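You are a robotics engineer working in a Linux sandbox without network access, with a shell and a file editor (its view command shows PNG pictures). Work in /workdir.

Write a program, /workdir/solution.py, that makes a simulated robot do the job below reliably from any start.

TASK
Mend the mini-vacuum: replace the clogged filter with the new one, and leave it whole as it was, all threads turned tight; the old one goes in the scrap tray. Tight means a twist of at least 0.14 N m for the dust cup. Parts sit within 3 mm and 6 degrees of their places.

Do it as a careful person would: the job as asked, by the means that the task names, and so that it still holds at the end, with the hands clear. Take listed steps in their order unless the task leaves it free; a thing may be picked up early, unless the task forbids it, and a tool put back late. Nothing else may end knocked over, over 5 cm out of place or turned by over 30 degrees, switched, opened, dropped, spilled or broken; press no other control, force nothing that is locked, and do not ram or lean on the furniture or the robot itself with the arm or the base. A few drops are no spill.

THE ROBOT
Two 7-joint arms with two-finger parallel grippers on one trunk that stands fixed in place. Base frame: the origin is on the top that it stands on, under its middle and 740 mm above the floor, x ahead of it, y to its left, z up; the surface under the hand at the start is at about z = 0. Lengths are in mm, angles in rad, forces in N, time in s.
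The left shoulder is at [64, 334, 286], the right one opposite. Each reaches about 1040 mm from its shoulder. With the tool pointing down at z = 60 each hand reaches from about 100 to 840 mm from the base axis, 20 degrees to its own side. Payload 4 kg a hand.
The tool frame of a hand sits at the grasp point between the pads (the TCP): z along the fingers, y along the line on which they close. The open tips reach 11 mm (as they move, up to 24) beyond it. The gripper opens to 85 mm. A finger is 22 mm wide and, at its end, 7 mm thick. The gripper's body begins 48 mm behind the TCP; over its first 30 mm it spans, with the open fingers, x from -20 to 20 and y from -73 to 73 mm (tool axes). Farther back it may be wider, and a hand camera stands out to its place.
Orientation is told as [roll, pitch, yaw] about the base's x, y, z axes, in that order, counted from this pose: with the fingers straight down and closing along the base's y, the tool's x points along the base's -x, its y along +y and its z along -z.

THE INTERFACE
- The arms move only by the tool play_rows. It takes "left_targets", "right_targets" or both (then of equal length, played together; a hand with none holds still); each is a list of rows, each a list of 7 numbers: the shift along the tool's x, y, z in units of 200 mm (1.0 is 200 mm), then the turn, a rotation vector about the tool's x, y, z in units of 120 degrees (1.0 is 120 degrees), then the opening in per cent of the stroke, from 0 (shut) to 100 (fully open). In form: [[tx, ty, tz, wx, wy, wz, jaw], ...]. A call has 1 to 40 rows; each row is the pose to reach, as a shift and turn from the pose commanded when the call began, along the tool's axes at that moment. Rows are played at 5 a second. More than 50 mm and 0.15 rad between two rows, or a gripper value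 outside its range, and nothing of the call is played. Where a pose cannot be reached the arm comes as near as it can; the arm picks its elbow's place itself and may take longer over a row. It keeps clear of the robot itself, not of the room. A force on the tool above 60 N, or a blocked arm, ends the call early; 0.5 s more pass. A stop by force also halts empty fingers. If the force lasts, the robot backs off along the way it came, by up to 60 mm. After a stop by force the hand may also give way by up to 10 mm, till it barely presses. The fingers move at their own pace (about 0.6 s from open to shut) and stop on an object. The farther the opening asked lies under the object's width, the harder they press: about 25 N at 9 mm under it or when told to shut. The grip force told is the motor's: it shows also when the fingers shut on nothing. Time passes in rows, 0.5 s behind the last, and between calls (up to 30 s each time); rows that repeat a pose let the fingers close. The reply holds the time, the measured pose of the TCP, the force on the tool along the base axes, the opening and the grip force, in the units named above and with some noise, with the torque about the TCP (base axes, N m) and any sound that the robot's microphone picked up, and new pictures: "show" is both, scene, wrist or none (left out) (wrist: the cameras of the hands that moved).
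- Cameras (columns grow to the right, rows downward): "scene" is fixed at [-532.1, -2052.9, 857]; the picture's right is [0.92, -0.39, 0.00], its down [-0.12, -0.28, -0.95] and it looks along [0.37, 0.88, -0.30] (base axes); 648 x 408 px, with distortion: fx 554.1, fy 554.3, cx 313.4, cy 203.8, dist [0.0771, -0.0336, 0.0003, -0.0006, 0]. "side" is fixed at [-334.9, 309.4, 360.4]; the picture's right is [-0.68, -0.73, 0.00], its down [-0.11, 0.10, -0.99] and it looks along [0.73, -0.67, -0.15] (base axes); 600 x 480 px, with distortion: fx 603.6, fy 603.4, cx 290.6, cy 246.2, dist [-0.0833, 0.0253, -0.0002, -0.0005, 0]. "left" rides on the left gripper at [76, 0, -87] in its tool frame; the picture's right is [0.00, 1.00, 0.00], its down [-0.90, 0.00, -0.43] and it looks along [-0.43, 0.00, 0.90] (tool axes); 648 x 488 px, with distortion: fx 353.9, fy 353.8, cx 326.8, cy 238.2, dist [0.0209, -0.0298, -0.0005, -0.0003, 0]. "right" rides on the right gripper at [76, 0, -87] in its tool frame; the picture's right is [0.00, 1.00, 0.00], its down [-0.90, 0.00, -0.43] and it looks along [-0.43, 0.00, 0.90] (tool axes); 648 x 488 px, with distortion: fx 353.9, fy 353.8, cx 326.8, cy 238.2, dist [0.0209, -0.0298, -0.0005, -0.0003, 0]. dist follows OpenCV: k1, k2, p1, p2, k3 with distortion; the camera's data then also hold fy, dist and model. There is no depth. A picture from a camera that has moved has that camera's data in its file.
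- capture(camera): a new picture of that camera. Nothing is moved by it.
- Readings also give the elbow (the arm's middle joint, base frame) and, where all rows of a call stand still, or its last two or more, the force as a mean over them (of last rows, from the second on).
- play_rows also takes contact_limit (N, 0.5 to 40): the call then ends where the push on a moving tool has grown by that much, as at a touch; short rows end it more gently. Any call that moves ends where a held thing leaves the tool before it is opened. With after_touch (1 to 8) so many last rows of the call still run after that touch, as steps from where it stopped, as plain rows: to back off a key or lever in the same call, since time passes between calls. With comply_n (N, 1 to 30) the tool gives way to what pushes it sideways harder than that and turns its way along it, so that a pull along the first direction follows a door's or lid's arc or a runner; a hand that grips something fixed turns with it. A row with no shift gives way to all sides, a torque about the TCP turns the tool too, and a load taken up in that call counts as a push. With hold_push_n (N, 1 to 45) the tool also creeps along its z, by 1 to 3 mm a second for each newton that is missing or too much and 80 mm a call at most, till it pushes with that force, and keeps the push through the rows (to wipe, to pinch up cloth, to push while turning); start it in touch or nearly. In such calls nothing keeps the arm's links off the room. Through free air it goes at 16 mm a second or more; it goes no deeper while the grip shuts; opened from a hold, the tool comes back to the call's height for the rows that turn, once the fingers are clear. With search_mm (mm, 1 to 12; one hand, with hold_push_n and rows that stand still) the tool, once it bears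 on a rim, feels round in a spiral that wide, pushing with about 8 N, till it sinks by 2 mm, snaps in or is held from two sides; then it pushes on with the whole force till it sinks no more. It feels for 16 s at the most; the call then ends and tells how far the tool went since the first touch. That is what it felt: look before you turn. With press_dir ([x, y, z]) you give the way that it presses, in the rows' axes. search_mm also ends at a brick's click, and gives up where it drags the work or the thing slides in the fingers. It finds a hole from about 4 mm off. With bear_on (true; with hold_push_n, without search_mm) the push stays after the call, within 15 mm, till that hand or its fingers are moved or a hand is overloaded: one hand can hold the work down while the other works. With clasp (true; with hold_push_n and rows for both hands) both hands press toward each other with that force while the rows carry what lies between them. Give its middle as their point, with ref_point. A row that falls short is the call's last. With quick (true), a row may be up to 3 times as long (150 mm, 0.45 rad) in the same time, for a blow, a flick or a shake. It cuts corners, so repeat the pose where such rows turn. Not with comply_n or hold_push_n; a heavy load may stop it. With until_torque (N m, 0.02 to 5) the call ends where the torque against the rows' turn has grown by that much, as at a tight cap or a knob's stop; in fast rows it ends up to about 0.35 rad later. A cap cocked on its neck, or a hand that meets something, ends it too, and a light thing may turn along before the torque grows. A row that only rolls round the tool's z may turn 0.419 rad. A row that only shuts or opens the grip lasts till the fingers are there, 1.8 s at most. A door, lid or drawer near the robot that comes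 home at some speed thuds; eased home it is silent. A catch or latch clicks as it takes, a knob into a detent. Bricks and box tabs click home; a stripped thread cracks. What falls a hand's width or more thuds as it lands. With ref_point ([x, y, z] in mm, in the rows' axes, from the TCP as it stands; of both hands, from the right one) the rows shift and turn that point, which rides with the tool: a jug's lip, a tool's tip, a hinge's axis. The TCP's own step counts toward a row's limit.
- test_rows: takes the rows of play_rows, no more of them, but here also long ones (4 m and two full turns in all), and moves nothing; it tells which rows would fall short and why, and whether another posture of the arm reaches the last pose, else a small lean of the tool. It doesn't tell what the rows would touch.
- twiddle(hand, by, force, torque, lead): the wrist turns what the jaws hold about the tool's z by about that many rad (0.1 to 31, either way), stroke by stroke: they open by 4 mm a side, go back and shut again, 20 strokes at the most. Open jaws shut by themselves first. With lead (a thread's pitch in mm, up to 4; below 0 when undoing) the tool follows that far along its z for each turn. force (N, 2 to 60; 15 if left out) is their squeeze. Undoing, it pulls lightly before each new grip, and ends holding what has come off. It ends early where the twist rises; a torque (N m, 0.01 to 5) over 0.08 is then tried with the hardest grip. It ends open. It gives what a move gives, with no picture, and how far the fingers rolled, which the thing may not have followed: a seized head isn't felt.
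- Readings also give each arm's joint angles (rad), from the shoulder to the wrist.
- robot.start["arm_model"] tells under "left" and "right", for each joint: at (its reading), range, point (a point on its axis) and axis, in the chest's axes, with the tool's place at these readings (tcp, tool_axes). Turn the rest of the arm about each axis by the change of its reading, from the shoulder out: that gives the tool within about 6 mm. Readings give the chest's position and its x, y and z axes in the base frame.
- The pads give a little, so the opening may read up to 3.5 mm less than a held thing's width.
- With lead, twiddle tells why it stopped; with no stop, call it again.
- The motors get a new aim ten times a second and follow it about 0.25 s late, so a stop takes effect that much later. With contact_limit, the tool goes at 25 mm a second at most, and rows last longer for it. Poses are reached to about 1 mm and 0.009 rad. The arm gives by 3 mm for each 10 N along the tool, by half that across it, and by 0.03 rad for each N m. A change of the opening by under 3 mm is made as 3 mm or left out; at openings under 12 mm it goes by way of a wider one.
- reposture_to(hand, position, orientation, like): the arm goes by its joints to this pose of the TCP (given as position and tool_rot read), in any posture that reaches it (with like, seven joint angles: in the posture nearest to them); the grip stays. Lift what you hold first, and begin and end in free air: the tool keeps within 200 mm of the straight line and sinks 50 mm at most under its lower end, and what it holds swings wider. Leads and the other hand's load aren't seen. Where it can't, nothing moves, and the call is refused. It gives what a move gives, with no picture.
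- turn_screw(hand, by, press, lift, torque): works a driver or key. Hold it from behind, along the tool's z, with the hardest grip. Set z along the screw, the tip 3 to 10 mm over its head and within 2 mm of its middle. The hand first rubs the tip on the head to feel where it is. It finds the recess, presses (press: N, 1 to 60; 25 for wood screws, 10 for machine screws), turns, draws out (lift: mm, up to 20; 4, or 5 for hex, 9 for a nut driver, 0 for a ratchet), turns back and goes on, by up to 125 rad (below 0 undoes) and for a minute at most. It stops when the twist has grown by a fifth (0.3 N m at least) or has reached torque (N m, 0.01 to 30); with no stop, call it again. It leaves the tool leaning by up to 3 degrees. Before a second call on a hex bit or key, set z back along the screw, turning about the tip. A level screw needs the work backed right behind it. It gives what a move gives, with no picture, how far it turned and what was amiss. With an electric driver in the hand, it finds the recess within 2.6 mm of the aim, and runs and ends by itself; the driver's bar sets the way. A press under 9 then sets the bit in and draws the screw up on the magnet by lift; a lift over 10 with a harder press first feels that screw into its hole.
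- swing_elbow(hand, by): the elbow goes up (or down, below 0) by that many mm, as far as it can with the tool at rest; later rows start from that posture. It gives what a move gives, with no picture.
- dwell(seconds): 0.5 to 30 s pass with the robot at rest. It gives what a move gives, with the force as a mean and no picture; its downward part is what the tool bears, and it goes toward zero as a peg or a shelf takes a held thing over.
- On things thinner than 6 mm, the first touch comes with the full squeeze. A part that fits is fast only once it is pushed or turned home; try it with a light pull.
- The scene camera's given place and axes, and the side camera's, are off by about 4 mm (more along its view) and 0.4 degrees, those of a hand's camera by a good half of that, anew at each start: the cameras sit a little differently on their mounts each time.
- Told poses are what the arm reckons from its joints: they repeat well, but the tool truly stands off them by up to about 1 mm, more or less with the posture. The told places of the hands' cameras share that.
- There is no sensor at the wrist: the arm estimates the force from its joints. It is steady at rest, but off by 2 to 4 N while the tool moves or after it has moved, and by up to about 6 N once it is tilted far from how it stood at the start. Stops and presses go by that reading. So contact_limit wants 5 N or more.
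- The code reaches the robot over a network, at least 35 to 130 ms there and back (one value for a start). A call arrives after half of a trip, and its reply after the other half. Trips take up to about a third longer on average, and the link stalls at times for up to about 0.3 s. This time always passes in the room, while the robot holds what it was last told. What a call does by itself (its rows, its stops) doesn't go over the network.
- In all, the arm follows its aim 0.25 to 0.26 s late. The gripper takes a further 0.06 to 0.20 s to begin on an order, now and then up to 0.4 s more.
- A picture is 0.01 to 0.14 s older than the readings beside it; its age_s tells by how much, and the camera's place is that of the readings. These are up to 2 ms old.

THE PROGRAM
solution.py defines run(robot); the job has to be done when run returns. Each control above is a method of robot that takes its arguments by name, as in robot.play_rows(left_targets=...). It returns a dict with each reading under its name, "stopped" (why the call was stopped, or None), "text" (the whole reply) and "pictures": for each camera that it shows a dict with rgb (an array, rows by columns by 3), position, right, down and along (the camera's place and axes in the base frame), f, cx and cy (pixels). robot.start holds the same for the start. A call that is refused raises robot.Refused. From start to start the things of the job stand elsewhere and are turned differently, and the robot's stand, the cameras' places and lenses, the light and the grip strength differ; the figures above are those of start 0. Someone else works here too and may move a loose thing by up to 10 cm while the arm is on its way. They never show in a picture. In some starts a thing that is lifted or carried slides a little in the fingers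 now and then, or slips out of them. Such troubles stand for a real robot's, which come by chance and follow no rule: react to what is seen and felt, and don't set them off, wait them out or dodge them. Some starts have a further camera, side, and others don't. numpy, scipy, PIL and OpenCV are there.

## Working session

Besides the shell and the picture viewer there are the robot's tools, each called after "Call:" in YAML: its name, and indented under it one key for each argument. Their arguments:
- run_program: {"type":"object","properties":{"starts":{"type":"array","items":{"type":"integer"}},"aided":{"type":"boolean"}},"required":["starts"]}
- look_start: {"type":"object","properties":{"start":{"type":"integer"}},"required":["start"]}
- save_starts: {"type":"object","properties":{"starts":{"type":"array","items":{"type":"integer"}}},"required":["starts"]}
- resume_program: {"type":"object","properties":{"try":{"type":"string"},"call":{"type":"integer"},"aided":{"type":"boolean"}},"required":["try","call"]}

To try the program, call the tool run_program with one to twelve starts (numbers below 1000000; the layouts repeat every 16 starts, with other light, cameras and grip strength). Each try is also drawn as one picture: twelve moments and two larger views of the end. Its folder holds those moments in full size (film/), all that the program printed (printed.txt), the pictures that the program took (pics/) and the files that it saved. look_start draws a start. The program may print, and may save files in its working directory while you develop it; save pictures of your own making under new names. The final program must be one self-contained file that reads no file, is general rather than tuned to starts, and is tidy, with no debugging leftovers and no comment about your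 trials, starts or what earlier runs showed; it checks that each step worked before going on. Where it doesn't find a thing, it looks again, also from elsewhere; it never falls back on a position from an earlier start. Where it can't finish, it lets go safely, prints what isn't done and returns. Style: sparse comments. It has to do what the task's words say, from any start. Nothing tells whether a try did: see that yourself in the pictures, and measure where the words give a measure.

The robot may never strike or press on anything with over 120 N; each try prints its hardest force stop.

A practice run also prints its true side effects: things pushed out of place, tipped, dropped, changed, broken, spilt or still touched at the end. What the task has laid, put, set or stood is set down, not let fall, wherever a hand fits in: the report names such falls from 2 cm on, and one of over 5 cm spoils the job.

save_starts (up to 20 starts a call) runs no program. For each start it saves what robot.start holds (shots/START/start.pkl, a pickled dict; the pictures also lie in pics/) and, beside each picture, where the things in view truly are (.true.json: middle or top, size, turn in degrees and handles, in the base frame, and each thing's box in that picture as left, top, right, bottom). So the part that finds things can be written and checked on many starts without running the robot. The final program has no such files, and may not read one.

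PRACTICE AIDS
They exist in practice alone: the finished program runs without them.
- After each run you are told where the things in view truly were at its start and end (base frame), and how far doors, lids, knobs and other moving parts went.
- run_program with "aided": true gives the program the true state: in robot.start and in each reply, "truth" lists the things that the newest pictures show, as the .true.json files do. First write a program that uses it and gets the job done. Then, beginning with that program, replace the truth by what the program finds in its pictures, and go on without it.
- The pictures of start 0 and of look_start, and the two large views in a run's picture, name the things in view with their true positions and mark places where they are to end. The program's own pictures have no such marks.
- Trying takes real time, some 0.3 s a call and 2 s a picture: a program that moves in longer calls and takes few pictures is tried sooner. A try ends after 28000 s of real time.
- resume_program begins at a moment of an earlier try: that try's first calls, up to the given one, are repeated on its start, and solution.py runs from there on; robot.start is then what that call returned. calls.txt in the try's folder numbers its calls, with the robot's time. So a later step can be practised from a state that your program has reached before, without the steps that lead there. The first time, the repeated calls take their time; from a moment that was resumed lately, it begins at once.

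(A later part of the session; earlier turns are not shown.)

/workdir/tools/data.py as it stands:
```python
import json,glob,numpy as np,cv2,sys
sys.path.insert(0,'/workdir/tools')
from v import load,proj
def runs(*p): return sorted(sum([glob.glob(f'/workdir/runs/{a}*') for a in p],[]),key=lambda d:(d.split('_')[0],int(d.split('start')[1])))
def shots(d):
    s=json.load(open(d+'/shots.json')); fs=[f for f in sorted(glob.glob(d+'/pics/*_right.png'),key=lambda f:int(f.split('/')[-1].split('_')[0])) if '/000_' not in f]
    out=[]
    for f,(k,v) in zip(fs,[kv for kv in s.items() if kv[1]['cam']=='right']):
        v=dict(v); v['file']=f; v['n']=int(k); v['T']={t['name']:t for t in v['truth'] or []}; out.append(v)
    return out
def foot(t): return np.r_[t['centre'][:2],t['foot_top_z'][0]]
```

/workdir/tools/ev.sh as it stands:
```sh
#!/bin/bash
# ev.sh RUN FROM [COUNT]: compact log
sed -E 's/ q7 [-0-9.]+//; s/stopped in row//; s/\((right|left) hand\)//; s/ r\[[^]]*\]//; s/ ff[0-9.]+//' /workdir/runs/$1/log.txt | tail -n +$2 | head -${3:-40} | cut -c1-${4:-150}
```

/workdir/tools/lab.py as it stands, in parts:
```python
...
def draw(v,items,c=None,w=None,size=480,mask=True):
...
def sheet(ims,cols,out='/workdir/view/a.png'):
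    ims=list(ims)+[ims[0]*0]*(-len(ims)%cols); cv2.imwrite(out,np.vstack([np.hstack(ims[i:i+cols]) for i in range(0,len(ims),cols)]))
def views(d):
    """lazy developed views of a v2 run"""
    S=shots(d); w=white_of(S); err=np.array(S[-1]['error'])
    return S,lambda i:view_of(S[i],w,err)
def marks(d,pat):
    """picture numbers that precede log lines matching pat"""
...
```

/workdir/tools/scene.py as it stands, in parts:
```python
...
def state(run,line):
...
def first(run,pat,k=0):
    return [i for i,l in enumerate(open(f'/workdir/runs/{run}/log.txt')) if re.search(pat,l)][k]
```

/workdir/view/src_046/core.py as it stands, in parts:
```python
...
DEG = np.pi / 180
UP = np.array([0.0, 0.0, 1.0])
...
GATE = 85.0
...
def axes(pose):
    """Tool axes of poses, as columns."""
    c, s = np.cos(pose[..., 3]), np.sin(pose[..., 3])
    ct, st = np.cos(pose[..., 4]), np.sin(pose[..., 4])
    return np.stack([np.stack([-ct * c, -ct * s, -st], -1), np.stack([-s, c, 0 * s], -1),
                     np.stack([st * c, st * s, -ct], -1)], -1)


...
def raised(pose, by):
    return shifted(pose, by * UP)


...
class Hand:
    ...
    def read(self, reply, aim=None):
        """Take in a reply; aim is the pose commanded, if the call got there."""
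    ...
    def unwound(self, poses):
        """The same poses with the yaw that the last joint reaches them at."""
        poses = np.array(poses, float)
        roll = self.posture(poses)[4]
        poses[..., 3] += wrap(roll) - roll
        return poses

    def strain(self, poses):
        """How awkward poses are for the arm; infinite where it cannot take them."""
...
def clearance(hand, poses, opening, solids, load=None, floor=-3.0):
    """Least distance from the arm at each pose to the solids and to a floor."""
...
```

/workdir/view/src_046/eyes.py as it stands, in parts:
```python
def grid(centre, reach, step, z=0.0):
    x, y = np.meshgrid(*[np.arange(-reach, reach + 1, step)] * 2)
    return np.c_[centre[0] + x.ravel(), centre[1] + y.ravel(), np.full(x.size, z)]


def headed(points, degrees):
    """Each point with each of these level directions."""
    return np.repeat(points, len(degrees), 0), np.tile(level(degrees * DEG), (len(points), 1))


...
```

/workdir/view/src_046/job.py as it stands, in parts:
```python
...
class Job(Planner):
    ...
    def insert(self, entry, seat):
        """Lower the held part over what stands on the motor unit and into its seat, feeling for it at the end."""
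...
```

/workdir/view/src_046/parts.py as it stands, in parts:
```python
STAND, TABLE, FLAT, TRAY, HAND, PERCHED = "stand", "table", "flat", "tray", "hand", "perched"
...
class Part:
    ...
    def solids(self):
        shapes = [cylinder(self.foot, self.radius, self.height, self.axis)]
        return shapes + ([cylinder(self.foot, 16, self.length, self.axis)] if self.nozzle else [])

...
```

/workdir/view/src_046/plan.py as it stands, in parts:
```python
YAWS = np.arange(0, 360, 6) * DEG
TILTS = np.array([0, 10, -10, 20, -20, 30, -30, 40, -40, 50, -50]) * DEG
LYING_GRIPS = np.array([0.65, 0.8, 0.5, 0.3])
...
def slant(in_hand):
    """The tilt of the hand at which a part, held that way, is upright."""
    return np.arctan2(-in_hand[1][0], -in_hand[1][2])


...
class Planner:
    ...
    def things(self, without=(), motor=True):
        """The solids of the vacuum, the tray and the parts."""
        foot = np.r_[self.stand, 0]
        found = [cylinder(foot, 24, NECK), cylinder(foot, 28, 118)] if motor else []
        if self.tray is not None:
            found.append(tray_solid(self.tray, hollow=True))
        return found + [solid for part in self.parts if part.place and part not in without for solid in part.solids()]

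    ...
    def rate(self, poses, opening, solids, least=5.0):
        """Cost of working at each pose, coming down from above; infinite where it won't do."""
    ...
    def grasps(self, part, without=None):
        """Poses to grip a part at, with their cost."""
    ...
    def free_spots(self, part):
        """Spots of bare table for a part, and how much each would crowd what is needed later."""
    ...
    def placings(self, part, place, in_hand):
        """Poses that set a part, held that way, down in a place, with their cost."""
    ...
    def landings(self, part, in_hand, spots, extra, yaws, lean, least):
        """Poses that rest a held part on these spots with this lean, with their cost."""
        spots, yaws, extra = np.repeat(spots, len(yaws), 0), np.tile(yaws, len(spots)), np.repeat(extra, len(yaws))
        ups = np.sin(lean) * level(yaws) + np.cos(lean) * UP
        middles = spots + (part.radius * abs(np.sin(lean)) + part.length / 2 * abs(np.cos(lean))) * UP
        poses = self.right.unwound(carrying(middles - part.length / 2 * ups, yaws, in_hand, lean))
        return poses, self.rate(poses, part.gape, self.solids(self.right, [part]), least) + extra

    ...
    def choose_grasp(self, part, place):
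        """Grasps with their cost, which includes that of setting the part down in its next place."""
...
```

View /workdir/view/a.png

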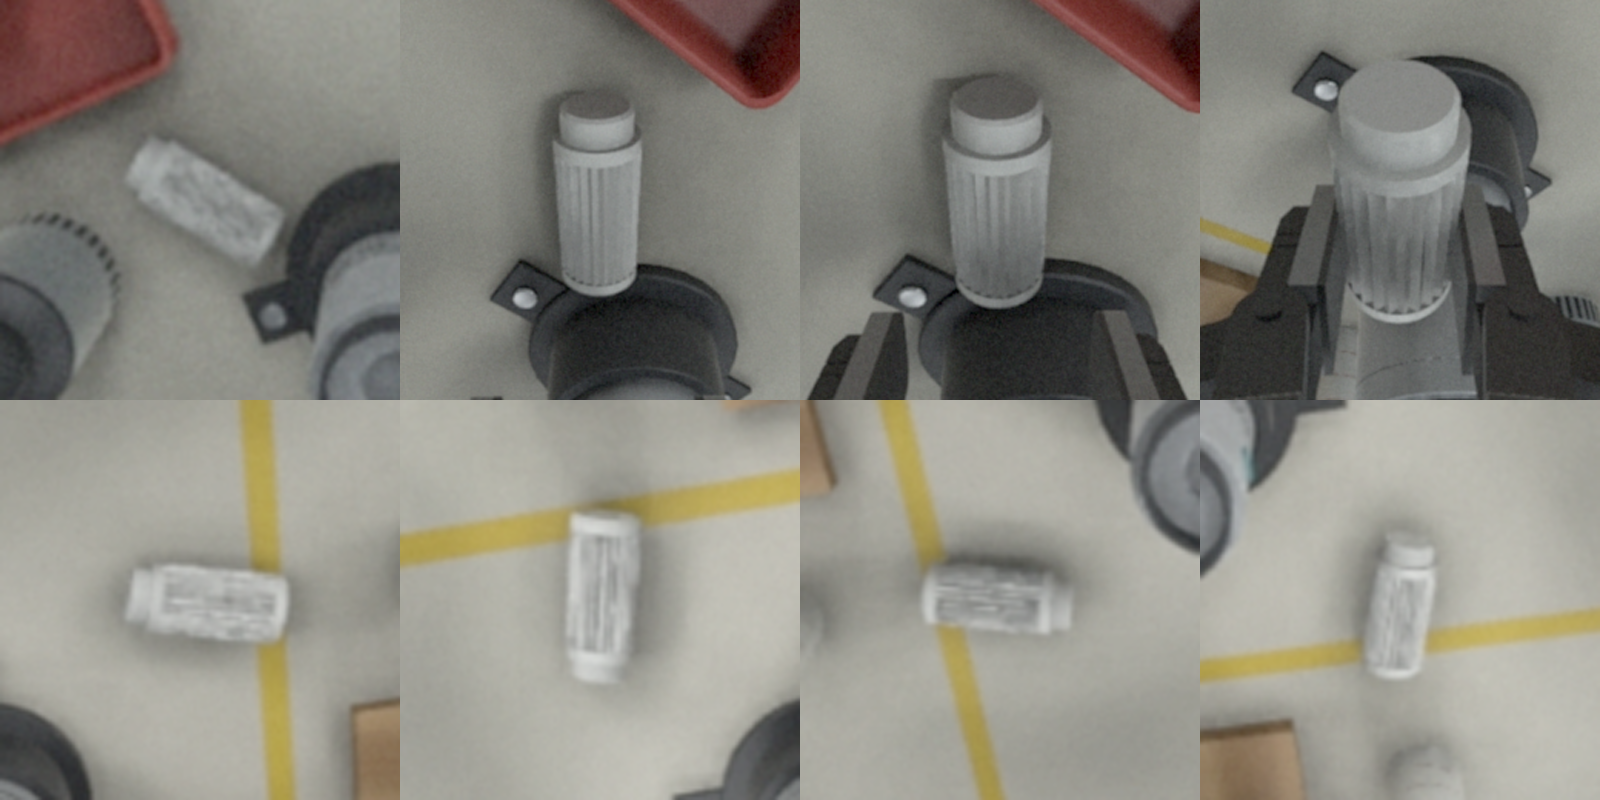

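```bash
cd /workdir && cat > /tmp/a.py <<'E'
import sys; sys.path.insert(0,'/workdir/tools')
from scene import *
run='046_start404'; J,S,V,pic=state(run,first(run,'no clear way'))
for p in J.parts: print(p.name,p.place,p.foot,p.axis)
p=J.new; P,c=J.grasps(p); ok=np.isfinite(c); print(ok.sum()); 
print(sorted(set((round(a/DEG),round(b/DEG)) for a,b in P[ok][:,3:])))
for pl in (TABLE,FLAT):
    P,c=J.choose_grasp(p,pl); print(pl,np.isfinite(c).sum(),[(P[i]/[1,1,1,DEG,DEG]).round() for i in np.argsort(c)[:3]],np.sort(c)[:3])
print(len(J.free_spots(p)[0]))
E
python3 /tmp/a.py; cat tools/fake.py
```

```text
dust cup table [ 403.4 -341.7    0. ] [0. 0. 1.]
mesh shroud table [ 417.8 -145.4    0. ] [0. 0. 1.]
foam sleeve table [ 416.6 -242.9   -0. ] [0. 0. 1.]
clogged filter tray [ 231.5 -331.5    4. ] [0. 0. 1.]
new filter table [175.8 -98.2  13. ] [ 0.97 -0.24  0.  ]
13
[(148, 0), (166, 20), (328, -20), (328, -10), (328, 0), (346, -20)]
table 0 [array([ 214., -108.,   27.,  346.,    0.]), array([ 214., -108.,   27.,  346.,   10.]), array([ 214., -108.,   27.,  346.,  -10.])] [inf inf inf]
flat 0 [array([ 214., -108.,   27.,  346.,    0.]), array([ 214., -108.,   27.,  346.,   10.]), array([ 214., -108.,   27.,  346.,  -10.])] [inf inf inf]
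177
"""kinematic stand-in for logic tests: python3 tools/fake.py [layouts...] ; DROP=n env: n random drops/seed"""
import sys,pickle,json,glob,numpy as np,time,traceback,os,types
from scipy.spatial.transform import Rotation as Rot
R0=np.diag([-1.,1,-1]); UP=np.array([0,0,1.])
def src(*names): return ''.join(open(f'/workdir/src/{n}.py').read() for n in names)
m=types.ModuleType('sol'); sys.modules['sol']=m; G=m.__dict__
exec(compile(src('core','sight','parts','eyes','plan','job'),'sol','exec'),G)
def layout(i):
    T={}
    for f in glob.glob(f'/workdir/shots/{i}/pics/*.true.json'):
        for t in json.load(open(f))['things']: T[t['name']]=t
    return T['vacuum motor unit']['centre'][:2],T['new filter']['centre'][:2],T['scrap']['top'][:2]+[T['scrap']['yaw']]
DIM={'dust cup':(28,131),'mesh shroud':(21.5,60),'foam sleeve':(17.5,44),'clogged filter':(13,60),'new filter':(13,60)}
class Fake:
    class Refused(Exception): pass
    def __init__(s,i,V,F,T,drop=None,rng=None):
        s.start=pickle.load(open(f'/workdir/shots/{i}/start.pkl','rb')); s.T=np.r_[T[:2],np.radians(T[2])]; s.V=V; s.drop=drop; s.rng=rng
        s.p={h:np.array(s.start[h+'_position']) for h in('left','right')}; s.R={h:np.eye(3)@R0 for h in s.p}; s.o={h:85. for h in s.p}
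        s.things={n:[np.r_[V,110. if 'filter' in n else 118.],UP] for n in DIM}; s.things['new filter'][0]=np.r_[F,0.]
        s.held=None; s.log=[]; s.n=0; s.takes=0; s.thread=3*np.pi; s.t=0
    def reply(s,text='',stopped=None):
        r={'stopped':stopped,'text':text,'t':0}
        for h in s.p: r.update({h+'_position':list(s.p[h]),h+'_tool_rot':list(Rot.from_matrix(s.R[h]@R0).as_euler('xyz')),h+'_opening':s.o[h],h+'_joint angles':[0,0,s.n%7*.15,0,0,0,0]})
        return r
    def test_rows(s,**k): return {'text':''}
    def fall(s):
        n=s.held; r,L=DIM[n]; rng=s.rng; s.held=None; s.o['right']=0
        sol=G['bench'](s.V)+G['trunk']()+[G['cylinder'](np.array([60,-330.,0]),50,300),G['tray_solid'](s.T,True)]+[G['cylinder'](f,DIM[k][0],DIM[k][1],a) for k,(f,a) in s.things.items() if k!=n]
        while 1:
            c=np.r_[s.p['right'][:2]+rng.normal(size=2)*60,0]; u=rng.random(); z=4*(G['tray_solid'](s.T)(c)<0)
            if u<.15: f,a=c+z*UP,UP
            elif u<.3 and n!='dust cup': f,a=c+(L+z)*UP,-UP
            else: a=G['level'](np.array(rng.uniform(0,7))); f=c+(r+z)*UP-a*L/2
            P=f+np.linspace(0,L,9)[:,None]*a
            if min(x(P).min() for x in sol)>r+MARGIN and c[0]>40: break
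        s.things[n]=[f,a]; s.log.append(f"DROP({c[0]-s.V[0]:.0f},{c[1]-s.V[1]:.0f},{'T' if z else ''}{'up' if a[2]>.5 else 'inv' if a[2]<-.5 else int(np.degrees(np.arctan2(a[1],a[0])))})")
    def play_rows(s,**k):
        s.n+=1
        h='left' if 'left_targets' in k else 'right'; rows=np.array(k[h+'_targets']); p,R=s.p[h],s.R[h]; lp,lR=p,R; stop=None
        assert len(rows)<=40; s.t+=.6+len(rows)*.2
        for r in rows:
            q=p+R@r[:3]*200; Q=R@Rot.from_rotvec(r[3:6]*np.radians(120)).as_matrix()
            assert np.linalg.norm(q-lp)<50 and np.linalg.norm(Rot.from_matrix(lR.T@Q).as_rotvec())<(0.15 if abs(lR[:,2]@Q[:,2]-1)>1e-6 else .419),'row too long'
            if h=='right' and s.held:
                f=q+Q@s.off; a=Q@s.ax; rr,L=DIM[s.held]; c=f+a*L/2; on=np.hypot(*(c[:2]-s.V))<10
                if s.held=='dust cup' and on and f[2]<126: s.thread=np.clip(s.thread+Rot.from_matrix(lR.T@Q).as_rotvec()[2],0,3*np.pi)
                seat={'dust cup':124-s.thread*2/np.pi,'mesh shroud':118,'foam sleeve':118}.get(s.held,110) if on else (4 if G['tray_solid'](s.T)(c*[1,1,0])<0 else 0)
                low=c[2]-L/2*abs(a[2])-rr*np.hypot(*a[:2])
                if low<seat-.5 and k.get('contact_limit'): q[2]+=seat-low; stop='touch'
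                s.things[s.held]=[q+Q@s.off,a]
            lp,lR=q,Q
            if stop: break
        s.p[h],s.R[h]=lp,lR; j=rows[-1,6]*.85
        if h=='left': s.o[h]=max(j,55) if lp[2]<110 else j
        elif s.held:
            if j>s.o[h]+2 and j>40:
                s.note('p',lp,lR); f,a=s.things[s.held]
                if .9<a[2]<.999: s.things[s.held]=[f-DIM[s.held][0]*np.hypot(*a[:2])*UP,UP]; s.log[-1]+='~'
                s.held=None; s.o[h]=j
            elif s.drop and s.takes in s.drop and s.things[s.held][0][2]>70 and np.hypot(*(lp[:2]-s.V))>20: s.drop.remove(s.takes); s.fall(); stop='the held thing left the tool'
        else:
            s.o[h]=j
            for n,(f,a) in s.things.items():
                r,L=DIM[n]; d=lp-f; t=d@a
                if j<2*r and 0<t<L and np.linalg.norm(d-t*a)<16:
                    s.held=n; s.off=lR.T@(f-lp); s.ax=lR.T@a; s.o[h]=2*r; s.takes+=1; s.note('t',lp,lR); assert abs(s.ax[1])<.15,'skew'; break
        return s.reply(stopped=stop)
    def note(s,k,p,R):
        yaw=np.arctan2(-R[0,1],R[1,1]); tilt=np.arctan2(R[0,2]*np.cos(yaw)+R[1,2]*np.sin(yaw),-R[2,2]); V=s.V
        s.log.append(f"{k}:{s.held.split()[0][:3]}"+(f"({p[0]-V[0]:.0f},{p[1]-V[1]:.0f})" if np.hypot(*(p[:2]-V))>10 else '')+f"{np.degrees(yaw):.0f}"+(f"/{np.degrees(tilt):.0f}" if abs(tilt)>.02 else '')+('_' if abs(s.things[s.held][1][2])<.5 else ''))
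    def reposture_to(s,hand,position,orientation,like): s.p[hand]=np.array(position); s.R[hand]=Rot.from_euler('xyz',orientation).as_matrix()@R0; return s.reply()
    def twiddle(s,hand,by,**k):
        rolled=3*np.pi-s.thread; s.thread=3*np.pi; s.things['dust cup'][0][2]=118; s.held=None; s.o[hand]=70
        return {**s.reply(stopped='the twist at the wrist rose to the torque asked for'),'fingers rolled':rolled}
MARGIN=float(os.environ.get('MARGIN',10))
def stub(r):
    E=G['Eyes']; J={}
    def truth(look):
        if look is G['MOTOR_LOOK']: return np.r_[r.V,0],UP
        if isinstance(look,G['TrayLook']): return np.r_[r.T[:2],0],G['level'](r.T[2])
        for p in J['job'].parts:
            if p.look is look: return r.things[p.name]
        return r.things['foam sleeve']
    def fit(views,look,foot,up,shifts,turns=(),pivot=None,screens=()):
        f,a=truth(look)
        if look is J['job'].sleeve.look and a@up<0: f,a=f+44*a,-a
        return (f.copy(),a.copy(),.8) if np.linalg.norm(f-foot)<10 and abs(a@up)>.95 else (foot,up,.2)
    def search(views,look,feet,ups,middle=0,screens=(),free=False):
        f,a=truth(look); ups=np.broadcast_to(ups,feet.shape); c=ups@a
        ok=(np.linalg.norm(feet-f,axis=1)<12)&((abs(c) if isinstance(look,G['TrayLook']) else c)>.98)
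        return (f.copy(),a.copy(),.8) if ok.any() else (None,None,0)
    G['fit'],G['search']=fit,search
    E.shot=lambda s:types.SimpleNamespace(tcp=r.p['right'],tool=r.R['right']); E.develop=lambda s,v:v; E.calibrate=lambda s,v,p:.8; E.still_bare=lambda *a:True
    E.bare=lambda s,f,rad:(f[:,1]<r.V[1]+120-rad)&(f[:,1]>r.V[1]-228+rad)
    return J
def go(i,V,F,T,drop=None,seed=0):
    r=Fake(i%16,np.array(V,float),np.array(F,float),np.array(T,float),drop,np.random.default_rng(seed)); t=time.time(); G['print']=lambda *a:r.log.append('['+' '.join(a)[14:]+']') if 'slipped' not in a[0] else 0; err=''
    J=stub(r); J['job']=G['Job'](r)
    try: J['job'].mend()
    except Exception as e: err='FAIL '+repr(e)+(traceback.format_exc() if not isinstance(e,G['Trouble']) else '')
    return r,err,f'{i} {V} {time.time()-t:.0f}s T{r.t:.0f} '
if __name__=='__main__':
    D=int(os.environ.get('DROP',0))
    for i in map(int,sys.argv[1:] or range(16)):
        if not D: r,err,o=go(i,*layout(i)); print(o,' '.join(r.log),err,flush=True)
        for seed in range(D):
            rng=np.random.default_rng(i*100+seed); r,err,o=go(i,*layout(i),[int(rng.integers(2,10))],i*100+seed)
            k=[j for j,x in enumerate(r.log) if 'DROP' in x]
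            if k:
                n=r.log[k[0]-1][2:5]; L=[]
                for x in r.log[k[0]-1:]:
                    if x[1]==':' and x[2:5]!=n: break
                    L.append(x)
                print(o,' '.join(L[:12]),err,flush=True)
            else: print(o,'nodrop',err,flush=True)
```

```bash
cd /workdir && cat > /tmp/a.py <<'E'
import sys; sys.path.insert(0,'/workdir/tools')
from scene import *
run='046_start404'; J,S,V,pic=state(run,first(run,'no clear way'))
part=J.new
along = part.height * LYING_GRIPS[0]
spots,cr=J.free_spots(part)
for tilt in TILTS[abs(TILTS) > 25 * DEG]:
    turn = np.pi * (tilt > 0)
    up, _, above = axes(np.r_[0, 0, 0, turn, tilt])
    ih=(-part.shallow * above - along * up, up)
    P,c=J.placings(part, TABLE, ih)
    S_,W=headed(spots+13*UP,np.arange(0,360,18))
    yaws=np.arctan2(W[:,1],W[:,0])+turn
    poses=np.c_[S_+(along-30)*W+part.shallow*UP,yaws,np.full(len(W),tilt)]
    r=J.rate(J.right.unwound(poses),part.gape,J.solids(J.right,[part]))
    print(round(tilt/DEG),round(slant(ih)/DEG),np.isfinite(c).sum(),np.isfinite(r).sum(),len(r))
P,c=J.grasps(part); tools=axes(P)
feet, ups = np.einsum("nij,ni->nj", tools, part.foot - P[:, :3]), part.axis @ tools
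for i in np.flatnonzero(np.isfinite(c)):
    ih=(feet[i],ups[i]); p2,c2=J.landings(part,ih,spots,cr,YAWS[::3],np.copysign(90*DEG,slant(ih)),2)
    print(P[i]/[1,1,1,DEG,DEG],round(slant(ih)/DEG),np.isfinite(c2).sum(),np.isfinite(J.placings(part,FLAT,ih)[1]).sum())
import matplotlib; matplotlib.use('Agg'); import matplotlib.pyplot as plt
g=grid(J.stand,300,3,8); d=np.min([s(g) for s in J.solids(J.right)],0)
plt.figure(figsize=(8,8)); plt.scatter(*g[d<0][:,:2].T,s=4,c='gray'); plt.scatter(*spots[:,:2].T,s=8,c='g'); plt.axis('equal'); plt.savefig('view/a.png',dpi=80)
E
python3 /tmp/a.py 2>&1 | tail -30
```

```text
30 -60 0 173 3540
-30 60 0 6 3540
40 -50 0 136 3540
-40 50 31 1 3540
50 -40 0 47 3540
-50 40 87 0 3540
[ 213.66 -107.57   27.    328.1     0.  ] 90 392 0
[ 213.48 -108.31   26.98  328.1   -10.  ] 80 245 0
[ 213.28 -109.09   26.91  328.1   -20.  ] 70 126 0
[ 213.66 -107.57   27.    148.1     0.  ] -90 437 0
[ 222.39 -109.73   27.    346.1   -20.  ] 70 95 0
[ 222.39 -109.73   27.    166.1    20.  ] -70 361 0
[ 222.39 -109.73   27.    328.1     0.  ] 90 346 0
[ 222.21 -110.47   26.98  328.1   -10.  ] 80 238 0
[ 222.39 -109.73   27.    148.1     0.  ] -90 423 0
[ 204.74 -106.14   26.98  328.1   -10.  ] 80 245 0
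[ 204.55 -106.92   26.91  328.1   -20.  ] 70 113 0
[ 193.09 -103.26   26.98  328.1   -10.  ] 80 279 0
[ 192.9  -104.04   26.91  328.1   -20.  ] 70 111 0
Traceback (most recent call last):
  File "/tmp/a.py", line 22, in <module>
    import matplotlib; matplotlib.use('Agg'); import matplotlib.pyplot as plt
    ^^^^^^^^^^^^^^^^^
ModuleNotFoundError: No module named 'matplotlib'
```

```bash
cd /workdir && cat > /tmp/a.py <<'E'
import sys,re; sys.path.insert(0,'/workdir/tools')
from lab import *
ims=[]
for run,c in (('400',[247,-282,30]),('402',[200,-261,28]),('403',[353,6,42]),('407',[366,-398,30]),('408',[249,-250,30]),('410',[278,-402,13])):
    d='/workdir/runs/046_start'+run; S,V=views(d)
    idx=[i for i,s in enumerate(S) if 'overview' in s['who']][-4:]
    if run in('403','407'):
        k=[n for n,l in marks(d,'slipped')][-1]; idx=[k+1,k+2,k+3,k+4]
    for i in idx[::2]:
        ims.append(draw(V(i),[],c,110,400,mask=False))
sheet(ims,4)
E
python3 /tmp/a.py; for s in 400 407; do echo == $s; n=$(grep -n INJECTED runs/046_start$s/log.txt | tail -1 | cut -d: -f1); bash tools/ev.sh 046_start$s $n 400 170 | grep -v "overview\|PIC#[0-9]* overview" | grep -v "^  File\|^    [a-z~^]" | head -40; done
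```

```text
== 400
INJECTED drop at row 9 of 13 travel<go_above
129 t243 R  travel<go_above p[249.6 -261.2 228.1] F[-1.4 -0.6 0.1] o0.0
Trying again: the new filter slipped out of the fingers.
   search 39015 0.64 275.5 -344.1 0.0 | 0.24 0.97 0.00
   search 9809 0.32 7.7 -436.2 0.0 | 0.00 0.00 1.00
   search 9809 0.27 1.4 -438.1 60.0 | 0.00 0.00 -1.00
   search 75936 0.42 -4.1 -345.5 13.0 | 0.03 1.00 0.00
   search 20000 0.24 236.7 -206.3 164.5 | 0.84 -0.42 0.34
   find new filter False None at[249.6 -261.2 228.1] err[2.8 20.8 198.1] t0
   search 39015 0.66 275.8 -343.0 0.0 | 0.25 0.97 0.00
   search 9658 0.29 246.4 -283.4 4.0 | 0.00 0.00 1.00
   search 9658 0.29 253.6 -290.5 64.0 | 0.00 0.00 -1.00
   search 76680 0.31 99.2 -137.3 13.0 | 0.88 0.47 0.00
   search 20000 0.24 228.8 -199.8 157.6 | 0.82 -0.56 -0.06
   find new filter False None at[249.6 -261.2 228.1] err[2.8 20.8 198.1] t0
   search 39015 0.53 276.0 -341.6 0.0 | 0.26 0.97 0.00
   search 9314 0.40 250.2 -284.3 4.0 | 0.00 0.00 1.00
   search 9314 0.35 250.8 -284.9 64.0 | 0.00 0.00 -1.00
   search 72144 0.34 124.4 -140.4 13.0 | -0.01 1.00 0.00
   search 20000 0.26 241.1 -195.3 124.0 | 0.68 0.50 -0.54
   find new filter True perched at[254.2 -284.8 17.8] ax[-0.05 -0.03 1.00] err[5.5 -3.6 -12.3] t0
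167 t345 R  travel<unwind p[290.1 -250.4 380.0] F[-2.0 1.1 0.1] o43.6
168 t351 R reposture_to reposture<unwind p[289.6 -249.6 379.5] F[-2.1 1.5 -1.5] o43.6
170 t354 R  travel<go_above p[252.1 -286.8 153.2] F[-0.9 0.4 0.0] o43.6
171 PIC#44 approach<grasp 
   locate new filter 0.44 perched at[243.1 -275.5 17.8] ax[-0.05 -0.03 1.00] err[-5.5 5.7 -12.3] t0
173 t356 R  travel<go_above p[241.3 -277.3 152.1] F[-0.3 0.4 0.8] o43.6
174 PIC#45 approach<grasp 
   locate new filter 0.45 perched at[241.7 -271.1 17.8] ax[-0.05 -0.03 1.00] err[-6.9 10.1 -12.3] t0
175 t359 R  approach<grasp p[238.8 -272.6 110.4] F[-1.3 1.0 0.9] o43.6
176 PIC#46 approach<grasp 
   locate new filter 0.34 None at[241.7 -271.1 17.8] ax[-0.05 -0.03 1.00] err[-6.9 10.1 -12.3] t0
Trying again: the new filter is not where it was.
177 t360 R  grip<recover p[239.0 -272.5 110.6] F[-0.7 0.9 0.7] o43.6
178 t362 R  rise<recover p[238.7 -272.0 152.8] F[-0.5 1.5 -1.3] o43.6
   search 39015 0.66 275.5 -344.2 0.0 | 0.24 0.97 0.00
   search 9823 0.31 6.7 -436.1 0.0 | 0.00 0.00 1.00
   search 9823 0.31 255.6 -278.9 64.0 | 0.00 0.00 -1.00
   search 77472 0.39 -12.3 -343.4 13.0 | 0.06 1.00 0.00
   search 20000 0.21 237.6 -203.5 159.8 | -0.91 -0.13 0.39
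== 407
INJECTED drop at row 2 of 6 rise<lift
207 t343 R  rise<lift p[399.0 -414.2 135.4] F[1.0 -1.0 -0.4] o21.6
208 t344 R  rise<lift p[399.9 -413.4 169.3] F[-1.2 0.4 -0.2] o21.6
209 PIC#53 watch_held<lift dust cup [401, -414, 84] y2 t1
   held dust cup 0.26 0.45 0.21 0.28 in[0.9 0.0 81.1] slant3.2 hand at[400.5 -413.4 88.2] ax[-0.05 -0.00 1.00] err[-3.1 0.4 54.1] t1
211 t349 R  travel<go_above p[285.0 -342.0 312.8] F[-0.3 -7.8 50.4] o21.9
212 PIC#54 watch_held<fit_on dust cup [285, -343, 228] y89 t2
   held dust cup 0.26 0.28 0.25 0.16 in[1.5 -0.3 81.1] slant3.5 hand at[286.2 -345.5 231.7] err[0.4 -2.5 53.7] t2
   locate mesh shroud 0.77 stand at[278.1 -296.7 118.0] err[-1.9 2.3 0.0] t0
   seat 0.77 278.1 -296.7 0.0 0.0
213 t351 R  insert<fit_on p[285.1 -333.5 312.3] F[0.2 1.5 -0.6] o23.7 stops so far: 1, the hardest at 76 N  2 : the force on the tool passed its limit at 76 N (the readin
214 t354 R  insert<fit_on p[280.0 -298.1 271.1] F[0.0 0.3 -0.2] o0.0 heard: thud stops so far: 1, the hardest at 76 N  12 : the held thing left the tool
   insert dust cup False off 1.9 -4.7 66.0
215 t354 R  rise<fit_on p[280.2 -298.2 290.3] F[-0.3 -0.7 -2.5] o0.0 stops so far: 1, the hardest at 76 N
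Trying again: the dust cup slipped out of the fingers.
216 t356 R  grip<recover p[280.3 -298.2 290.1] F[-0.4 -0.6 -2.5] o74.4 stops so far: 1, the hardest at 76 N
   search 39015 0.65 270.1 -428.2 0.0 | 0.97 0.25 0.00
   search 10655 0.21 55.9 -77.9 0.0 | 0.00 0.00 1.00
   search 10655 0.21 52.9 -33.8 131.0 | 0.00 0.00 -1.00
   search 84216 0.34 354.9 -376.7 28.0 | -0.50 0.86 0.00
   search 20000 0.36 274.8 -304.1 164.0 | 0.28 -0.03 -0.96
   find dust cup False None at[280.2 -298.2 290.3] err[-86.7 99.8 301.3] t116
   search 39015 0.64 269.7 -428.0 0.0 | 0.97 0.24 0.00
   search 10479 0.21 339.4 -424.6 0.0 | 0.00 0.00 1.00
   search 10479 0.24 339.5 -420.9 131.0 | 0.00 0.00 -1.00
   search 81312 0.37 411.0 -496.3 28.0 | -0.69 0.72 0.00
   search 20000 0.34 274.0 -302.2 164.7 | 0.28 -0.07 -0.96
   find dust cup False None at[280.2 -298.2 290.3] err[-86.7 99.8 301.3] t116
   search 39015 0.58 267.7 -427.9 0.0 | 0.97 0.24 0.00
   search 9369 0.20 346.6 -408.3 0.0 | 0.00 0.00 1.00
   search 9369 0.25 406.5 -354.1 131.0 | 0.00 0.00 -1.00
   search 73344 0.34 292.6 -166.8 28.0 | 0.02 -1.00 0.00
   search 20000 0.22 292.3 -302.1 145.0 | 0.66 0.53 0.54
   find dust cup False None at[280.2 -298.2 290.3] err[-86.7 99.8 301.3] t116
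   search 39015 0.55 268.7 -429.1 0.0 | 0.97 0.24 0.00
   search 8028 0.23 681.6 -50.9 0.0 | 0.00 0.00 1.00
   search 8028 0.28 408.2 -356.2 131.0 | 0.00 0.00 -1.00
   search 63816 0.33 383.9 -372.8 28.0 | -0.67 0.74 0.00
   search 20000 0.36 273.0 -305.1 165.8 | 0.30 -0.01 -0.95
   find dust cup False None at[280.2 -298.2 290.3] err[-86.7 99.8 301.3] t116
```

View /workdir/view/a.png

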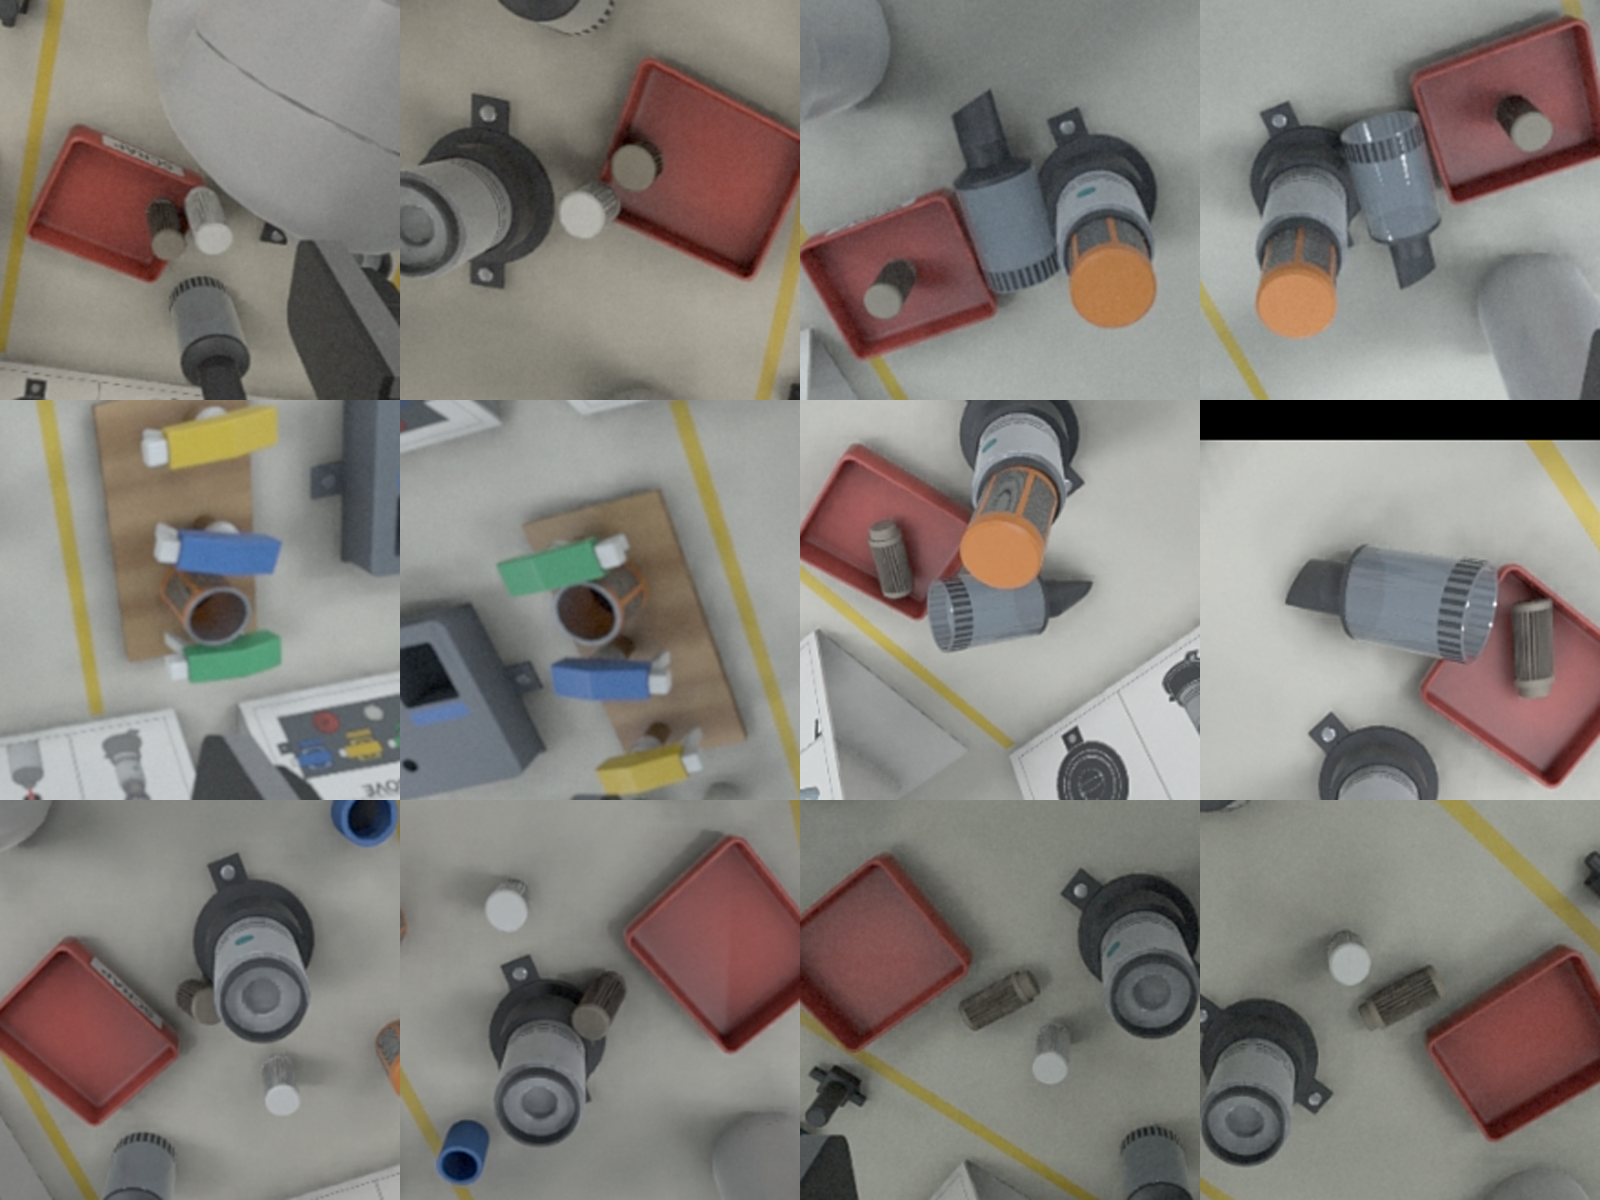

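```bash
cd /workdir && cat > /tmp/a.py <<'E'
import sys; sys.path.insert(0,'/workdir/tools')
from scene import *
for run,nm in (('046_start408','old'),('046_start410','old'),('046_start402','cup')):
    J,S,V,pic=state(run,first(run,'cannot get at')); print(run,J.stand,J.tray)
    for p in J.parts: print(' ',p.name,p.place,p.foot,p.axis)
    p=getattr(J,nm); P,c=J.grasps(p); print(len(P),np.isfinite(c).sum())
    h=J.right; st=np.maximum(h.strain(P),h.strain(raised(P,GATE))); ok=np.isfinite(st); print(' reach',ok.sum())
    sol=J.solids(h,[p]); P=P[ok]
    M=np.array([np.min([clearance(h,raised(P,u),p.gape,[s],floor=-99) for u in (0,40,85)],0) for s in sol]+[clearance(h,P,p.gape,[],floor=-3),clearance(h,P,p.gape,p.solids(),floor=-99)])
    w=M.min(0)
    for i in np.argsort(-w)[:6]: print('  ',(P[i]/[1,1,1,DEG,DEG]).round(),round(w[i],1),'solid',M[:,i].argmin(),'of',len(M), np.sort(M[:,i])[1].round(1),np.argsort(M[:,i])[1])
    print(' new graspable',np.isfinite(J.grasps(J.new)[1]).sum())
E
python3 /tmp/a.py 2>&1 | tail -50; grep -n -B3 -A12 "slipped" runs/040_start244/log.txt | cut -c1-170 | head -30
```

```text
046_start408 [ 229.3 -200.5] [ 249.   -347.     -2.76]
  dust cup table [ 379.9 -355.5    0. ] [0. 0. 1.]
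  mesh shroud table [ 352.2 -118.7   -0. ] [0. 0. 1.]
  foam sleeve table [ 169.  -103.8    0. ] [0. 0. 1.]
  clogged filter table [ 250.7 -259.2    3.2] [-0.06  0.31  0.95]
  new filter table [ 333.8 -217.9    0. ] [0. 0. 1.]
28 0
 reach 11
   [ 249. -250.   53.  101.   40.] -2.4 solid 5 of 23 7.5 22
   [ 249. -250.   53.  101.   50.] -4.5 solid 15 of 23 -3.5 5
   [ 248. -244.   51.  101.   50.] -9.4 solid 5 of 23 0.6 14
   [ 248. -244.   51.  101.  -20.] -35.5 solid 13 of 23 -24.5 14
   [ 248. -244.   51.  281.   20.] -35.5 solid 13 of 23 -24.5 14
   [ 246. -237.   48.  281.   50.] -37.4 solid 14 of 23 -33.4 13
 new graspable 263
046_start410 [ 329.7 -300.2] [ 184.   -433.     -1.85]
  dust cup table [ 466.7 -442.6    0. ] [0. 0. 1.]
  mesh shroud table [ 466.3 -247.1   -0. ] [0. 0. 1.]
  foam sleeve table [ 368.1 -203.8    0. ] [0. 0. 1.]
  clogged filter table [ 288.2 -374.    13. ] [-0.37 -0.93  0.  ]
  new filter table [ 330.2 -405.2    0. ] [0. 0. 1.]
264 0
 reach 83
   [ 278. -402.   27.   50.  -10.] -5.5 solid 15 of 23 -4.5 20
   [ 277. -402.   27.   68.   30.] -6.2 solid 15 of 23 -0.2 9
   [ 274. -411.   27.   50.  -10.] -6.4 solid 15 of 23 -0.1 20
   [ 275. -411.   27.   86.   20.] -6.4 solid 20 of 23 -6.4 15
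   [ 282. -391.   27.   68.   40.] -6.8 solid 20 of 23 -5.1 15
   [ 282. -391.   27.   68.   50.] -6.9 solid 15 of 23 -5.0 9
 new graspable 187
046_start402 [ 229.8 -199.8] [ 228.   -356.     -1.61]
  dust cup table [ 259.2 -267.8   28. ] [-0.99  0.12  0.  ]
  mesh shroud stand [ 228.9 -200.   118. ] [0. 0. 1.]
  foam sleeve stand [ 229.9 -198.5  118. ] [0. 0. 1.]
  clogged filter tray [ 227.4 -351.8    4. ] [0. 0. 1.]
  new filter stand [ 229.7 -199.4  110. ] [0. 0. 1.]
264 0
 reach 45
   [ 233. -266.   36.  155.   20.] -17.6 solid 5 of 22 -7.6 14
   [ 233. -267.   36.  155.   50.] -17.8 solid 5 of 22 -7.8 14
   [ 233. -266.   36.  155.   30.] -18.0 solid 5 of 22 -8.0 14
   [ 233. -267.   36.  155.   40.] -18.1 solid 5 of 22 -8.1 14
   [ 203. -264.   36.  155.   50.] -19.3 solid 5 of 22 -14.3 14
   [ 203. -263.   36.  155.   40.] -20.0 solid 5 of 22 -18.1 14
 new graspable 475
43-44 PIC#9 watch_held<unscrew dust cup [280, -201, 253] y143 t0
44-   held dust cup 0.63 0.66 0.58 0.63 in[-0.5 -0.1 85.4] slant-0.6 hand at[280.2 -201.2 203.2] err[-0.3 -0.1 0.2] t0
45-46 t100 R  travel<go_above p[402.0 -342.4 295.4] r[0.00 0.01 -2.51] F[-1.1 0.8 -1.1] o0.0 ff27.1 q7 0.7 heard: thud, thud stopped in row 21 (right hand): the held thin
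46:Trying again: the dust cup slipped out of the fingers.
47-47 t101 L  grip<release_motor p[284.7 -194.9 103.8] r[-0.02 1.36 0.85] F[-4.0 0.3 -0.8] o85.1 ff0.0 q7 -0.4
48-48 t103 L  release_motor<arrange p[310.1 -164.3 157.5] r[-0.02 1.36 0.86] F[-4.3 -0.4 -0.5] o85.1 ff0.1 q7 -0.5
49-50 t108 L  travel<release_motor p[529.8 191.7 439.3] r[0.02 1.36 2.81] F[-3.9 3.5 -1.7] o85.1 ff0.1 q7 -0.3
50-52 t112 R  travel<overview p[276.0 -212.2 380.2] r[0.00 -0.00 -0.63] F[0.7 -0.7 -0.8] o85.1 ff0.0 q7 2.1
51-53 PIC#10 overview<rounds dust cup [424, -366, 28] y49 t90; crevice nozzle [469, -405, 28] y49 t90
52-55 t115 R  travel<overview p[387.4 -195.2 379.7] r[-0.01 -0.00 -2.20] F[0.0 -0.1 -1.1] o85.1 ff0.1 q7 0.5
53-56 PIC#11 overview<rounds 
54-58 t119 R  travel<overview p[404.3 -307.3 379.7] r[-0.01 0.00 2.52] F[-2.1 1.5 -1.1] o85.1 ff0.0 q7 -0.7
55-59 PIC#12 overview<rounds 
56-61 t122 R  travel<overview p[292.9 -324.3 379.8] r[-0.00 0.00 0.94] F[-1.6 0.3 -1.1] o85.1 ff0.2 q7 -2.2
57-62 PIC#13 overview<rounds 
58-   search 39015 0.90 230.2 -331.6 0.0 | 0.41 0.91 0.00
```

```bash
cd /workdir && nproc && python3 - <<'E'
s=open('tools/fake.py').read()
s=s.replace("""        s.things[n]=[f,a]; s.log.append(f"DROP(""","""        if abs(a[2])<.5 and rng.random()<.4:
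            w=np.cross(a,UP)*rng.choice([-2,2]); real=sol[:3]+sol[9:]
            for _ in range(40):
                P=P+w
                if min(x(P).min() for x in real)<r+.5 or min(x(P).min() for x in sol)<r-3: break
                f=f+w; c=c+w
        s.things[n]=[f,a]; s.log.append(f"DROP(""")
open('tools/fake.py','w').write(s)
E
cat > tools/drops2.sh <<'E'
#!/bin/bash
# drops2.sh N tag : runs in background, result /tmp/d_tag.txt
cd /workdir; export OMP_NUM_THREADS=1 OPENBLAS_NUM_THREADS=1
seq 0 15 | xargs -P $(nproc) -I{} sh -c "python3 tools/drops.py $1 {} > /tmp/d_$2_{}.part 2>&1"
cat /tmp/d_$2_*.part > /tmp/d_$2.txt; rm /tmp/d_$2_*.part
echo $2: $(grep -c FAIL /tmp/d_$2.txt) of $(grep -c DROP /tmp/d_$2.txt)
E
time bash tools/drops2.sh 6 base
```

```text
2
Still running in the background as job /tmp/bash_jobs.1000/649f36bcceda (pid 11854).
```

```bash
cd /workdir; cat /tmp/bash_jobs.1000/649f36bcceda/stdout /tmp/bash_jobs.1000/649f36bcceda/stderr 2>/dev/null | head; ls /tmp/d_base* | head -20; pgrep -fa drops.py | head
```

```text
2
/tmp/d_base_0.part
/tmp/d_base_1.part
/tmp/d_base_10.part
/tmp/d_base_11.part
/tmp/d_base_12.part
/tmp/d_base_13.part
/tmp/d_base_14.part
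/tmp/d_base_15.part
/tmp/d_base_2.part
/tmp/d_base_3.part
/tmp/d_base_4.part
/tmp/d_base_5.part
/tmp/d_base_6.part
/tmp/d_base_7.part
/tmp/d_base_8.part
/tmp/d_base_9.part
11861 xargs -P 1 -I{} sh -c python3 tools/drops.py 6 {} > /tmp/d_base_{}.part 2>&1
12209 sh -c python3 tools/drops.py 6 15 > /tmp/d_base_15.part 2>&1
```

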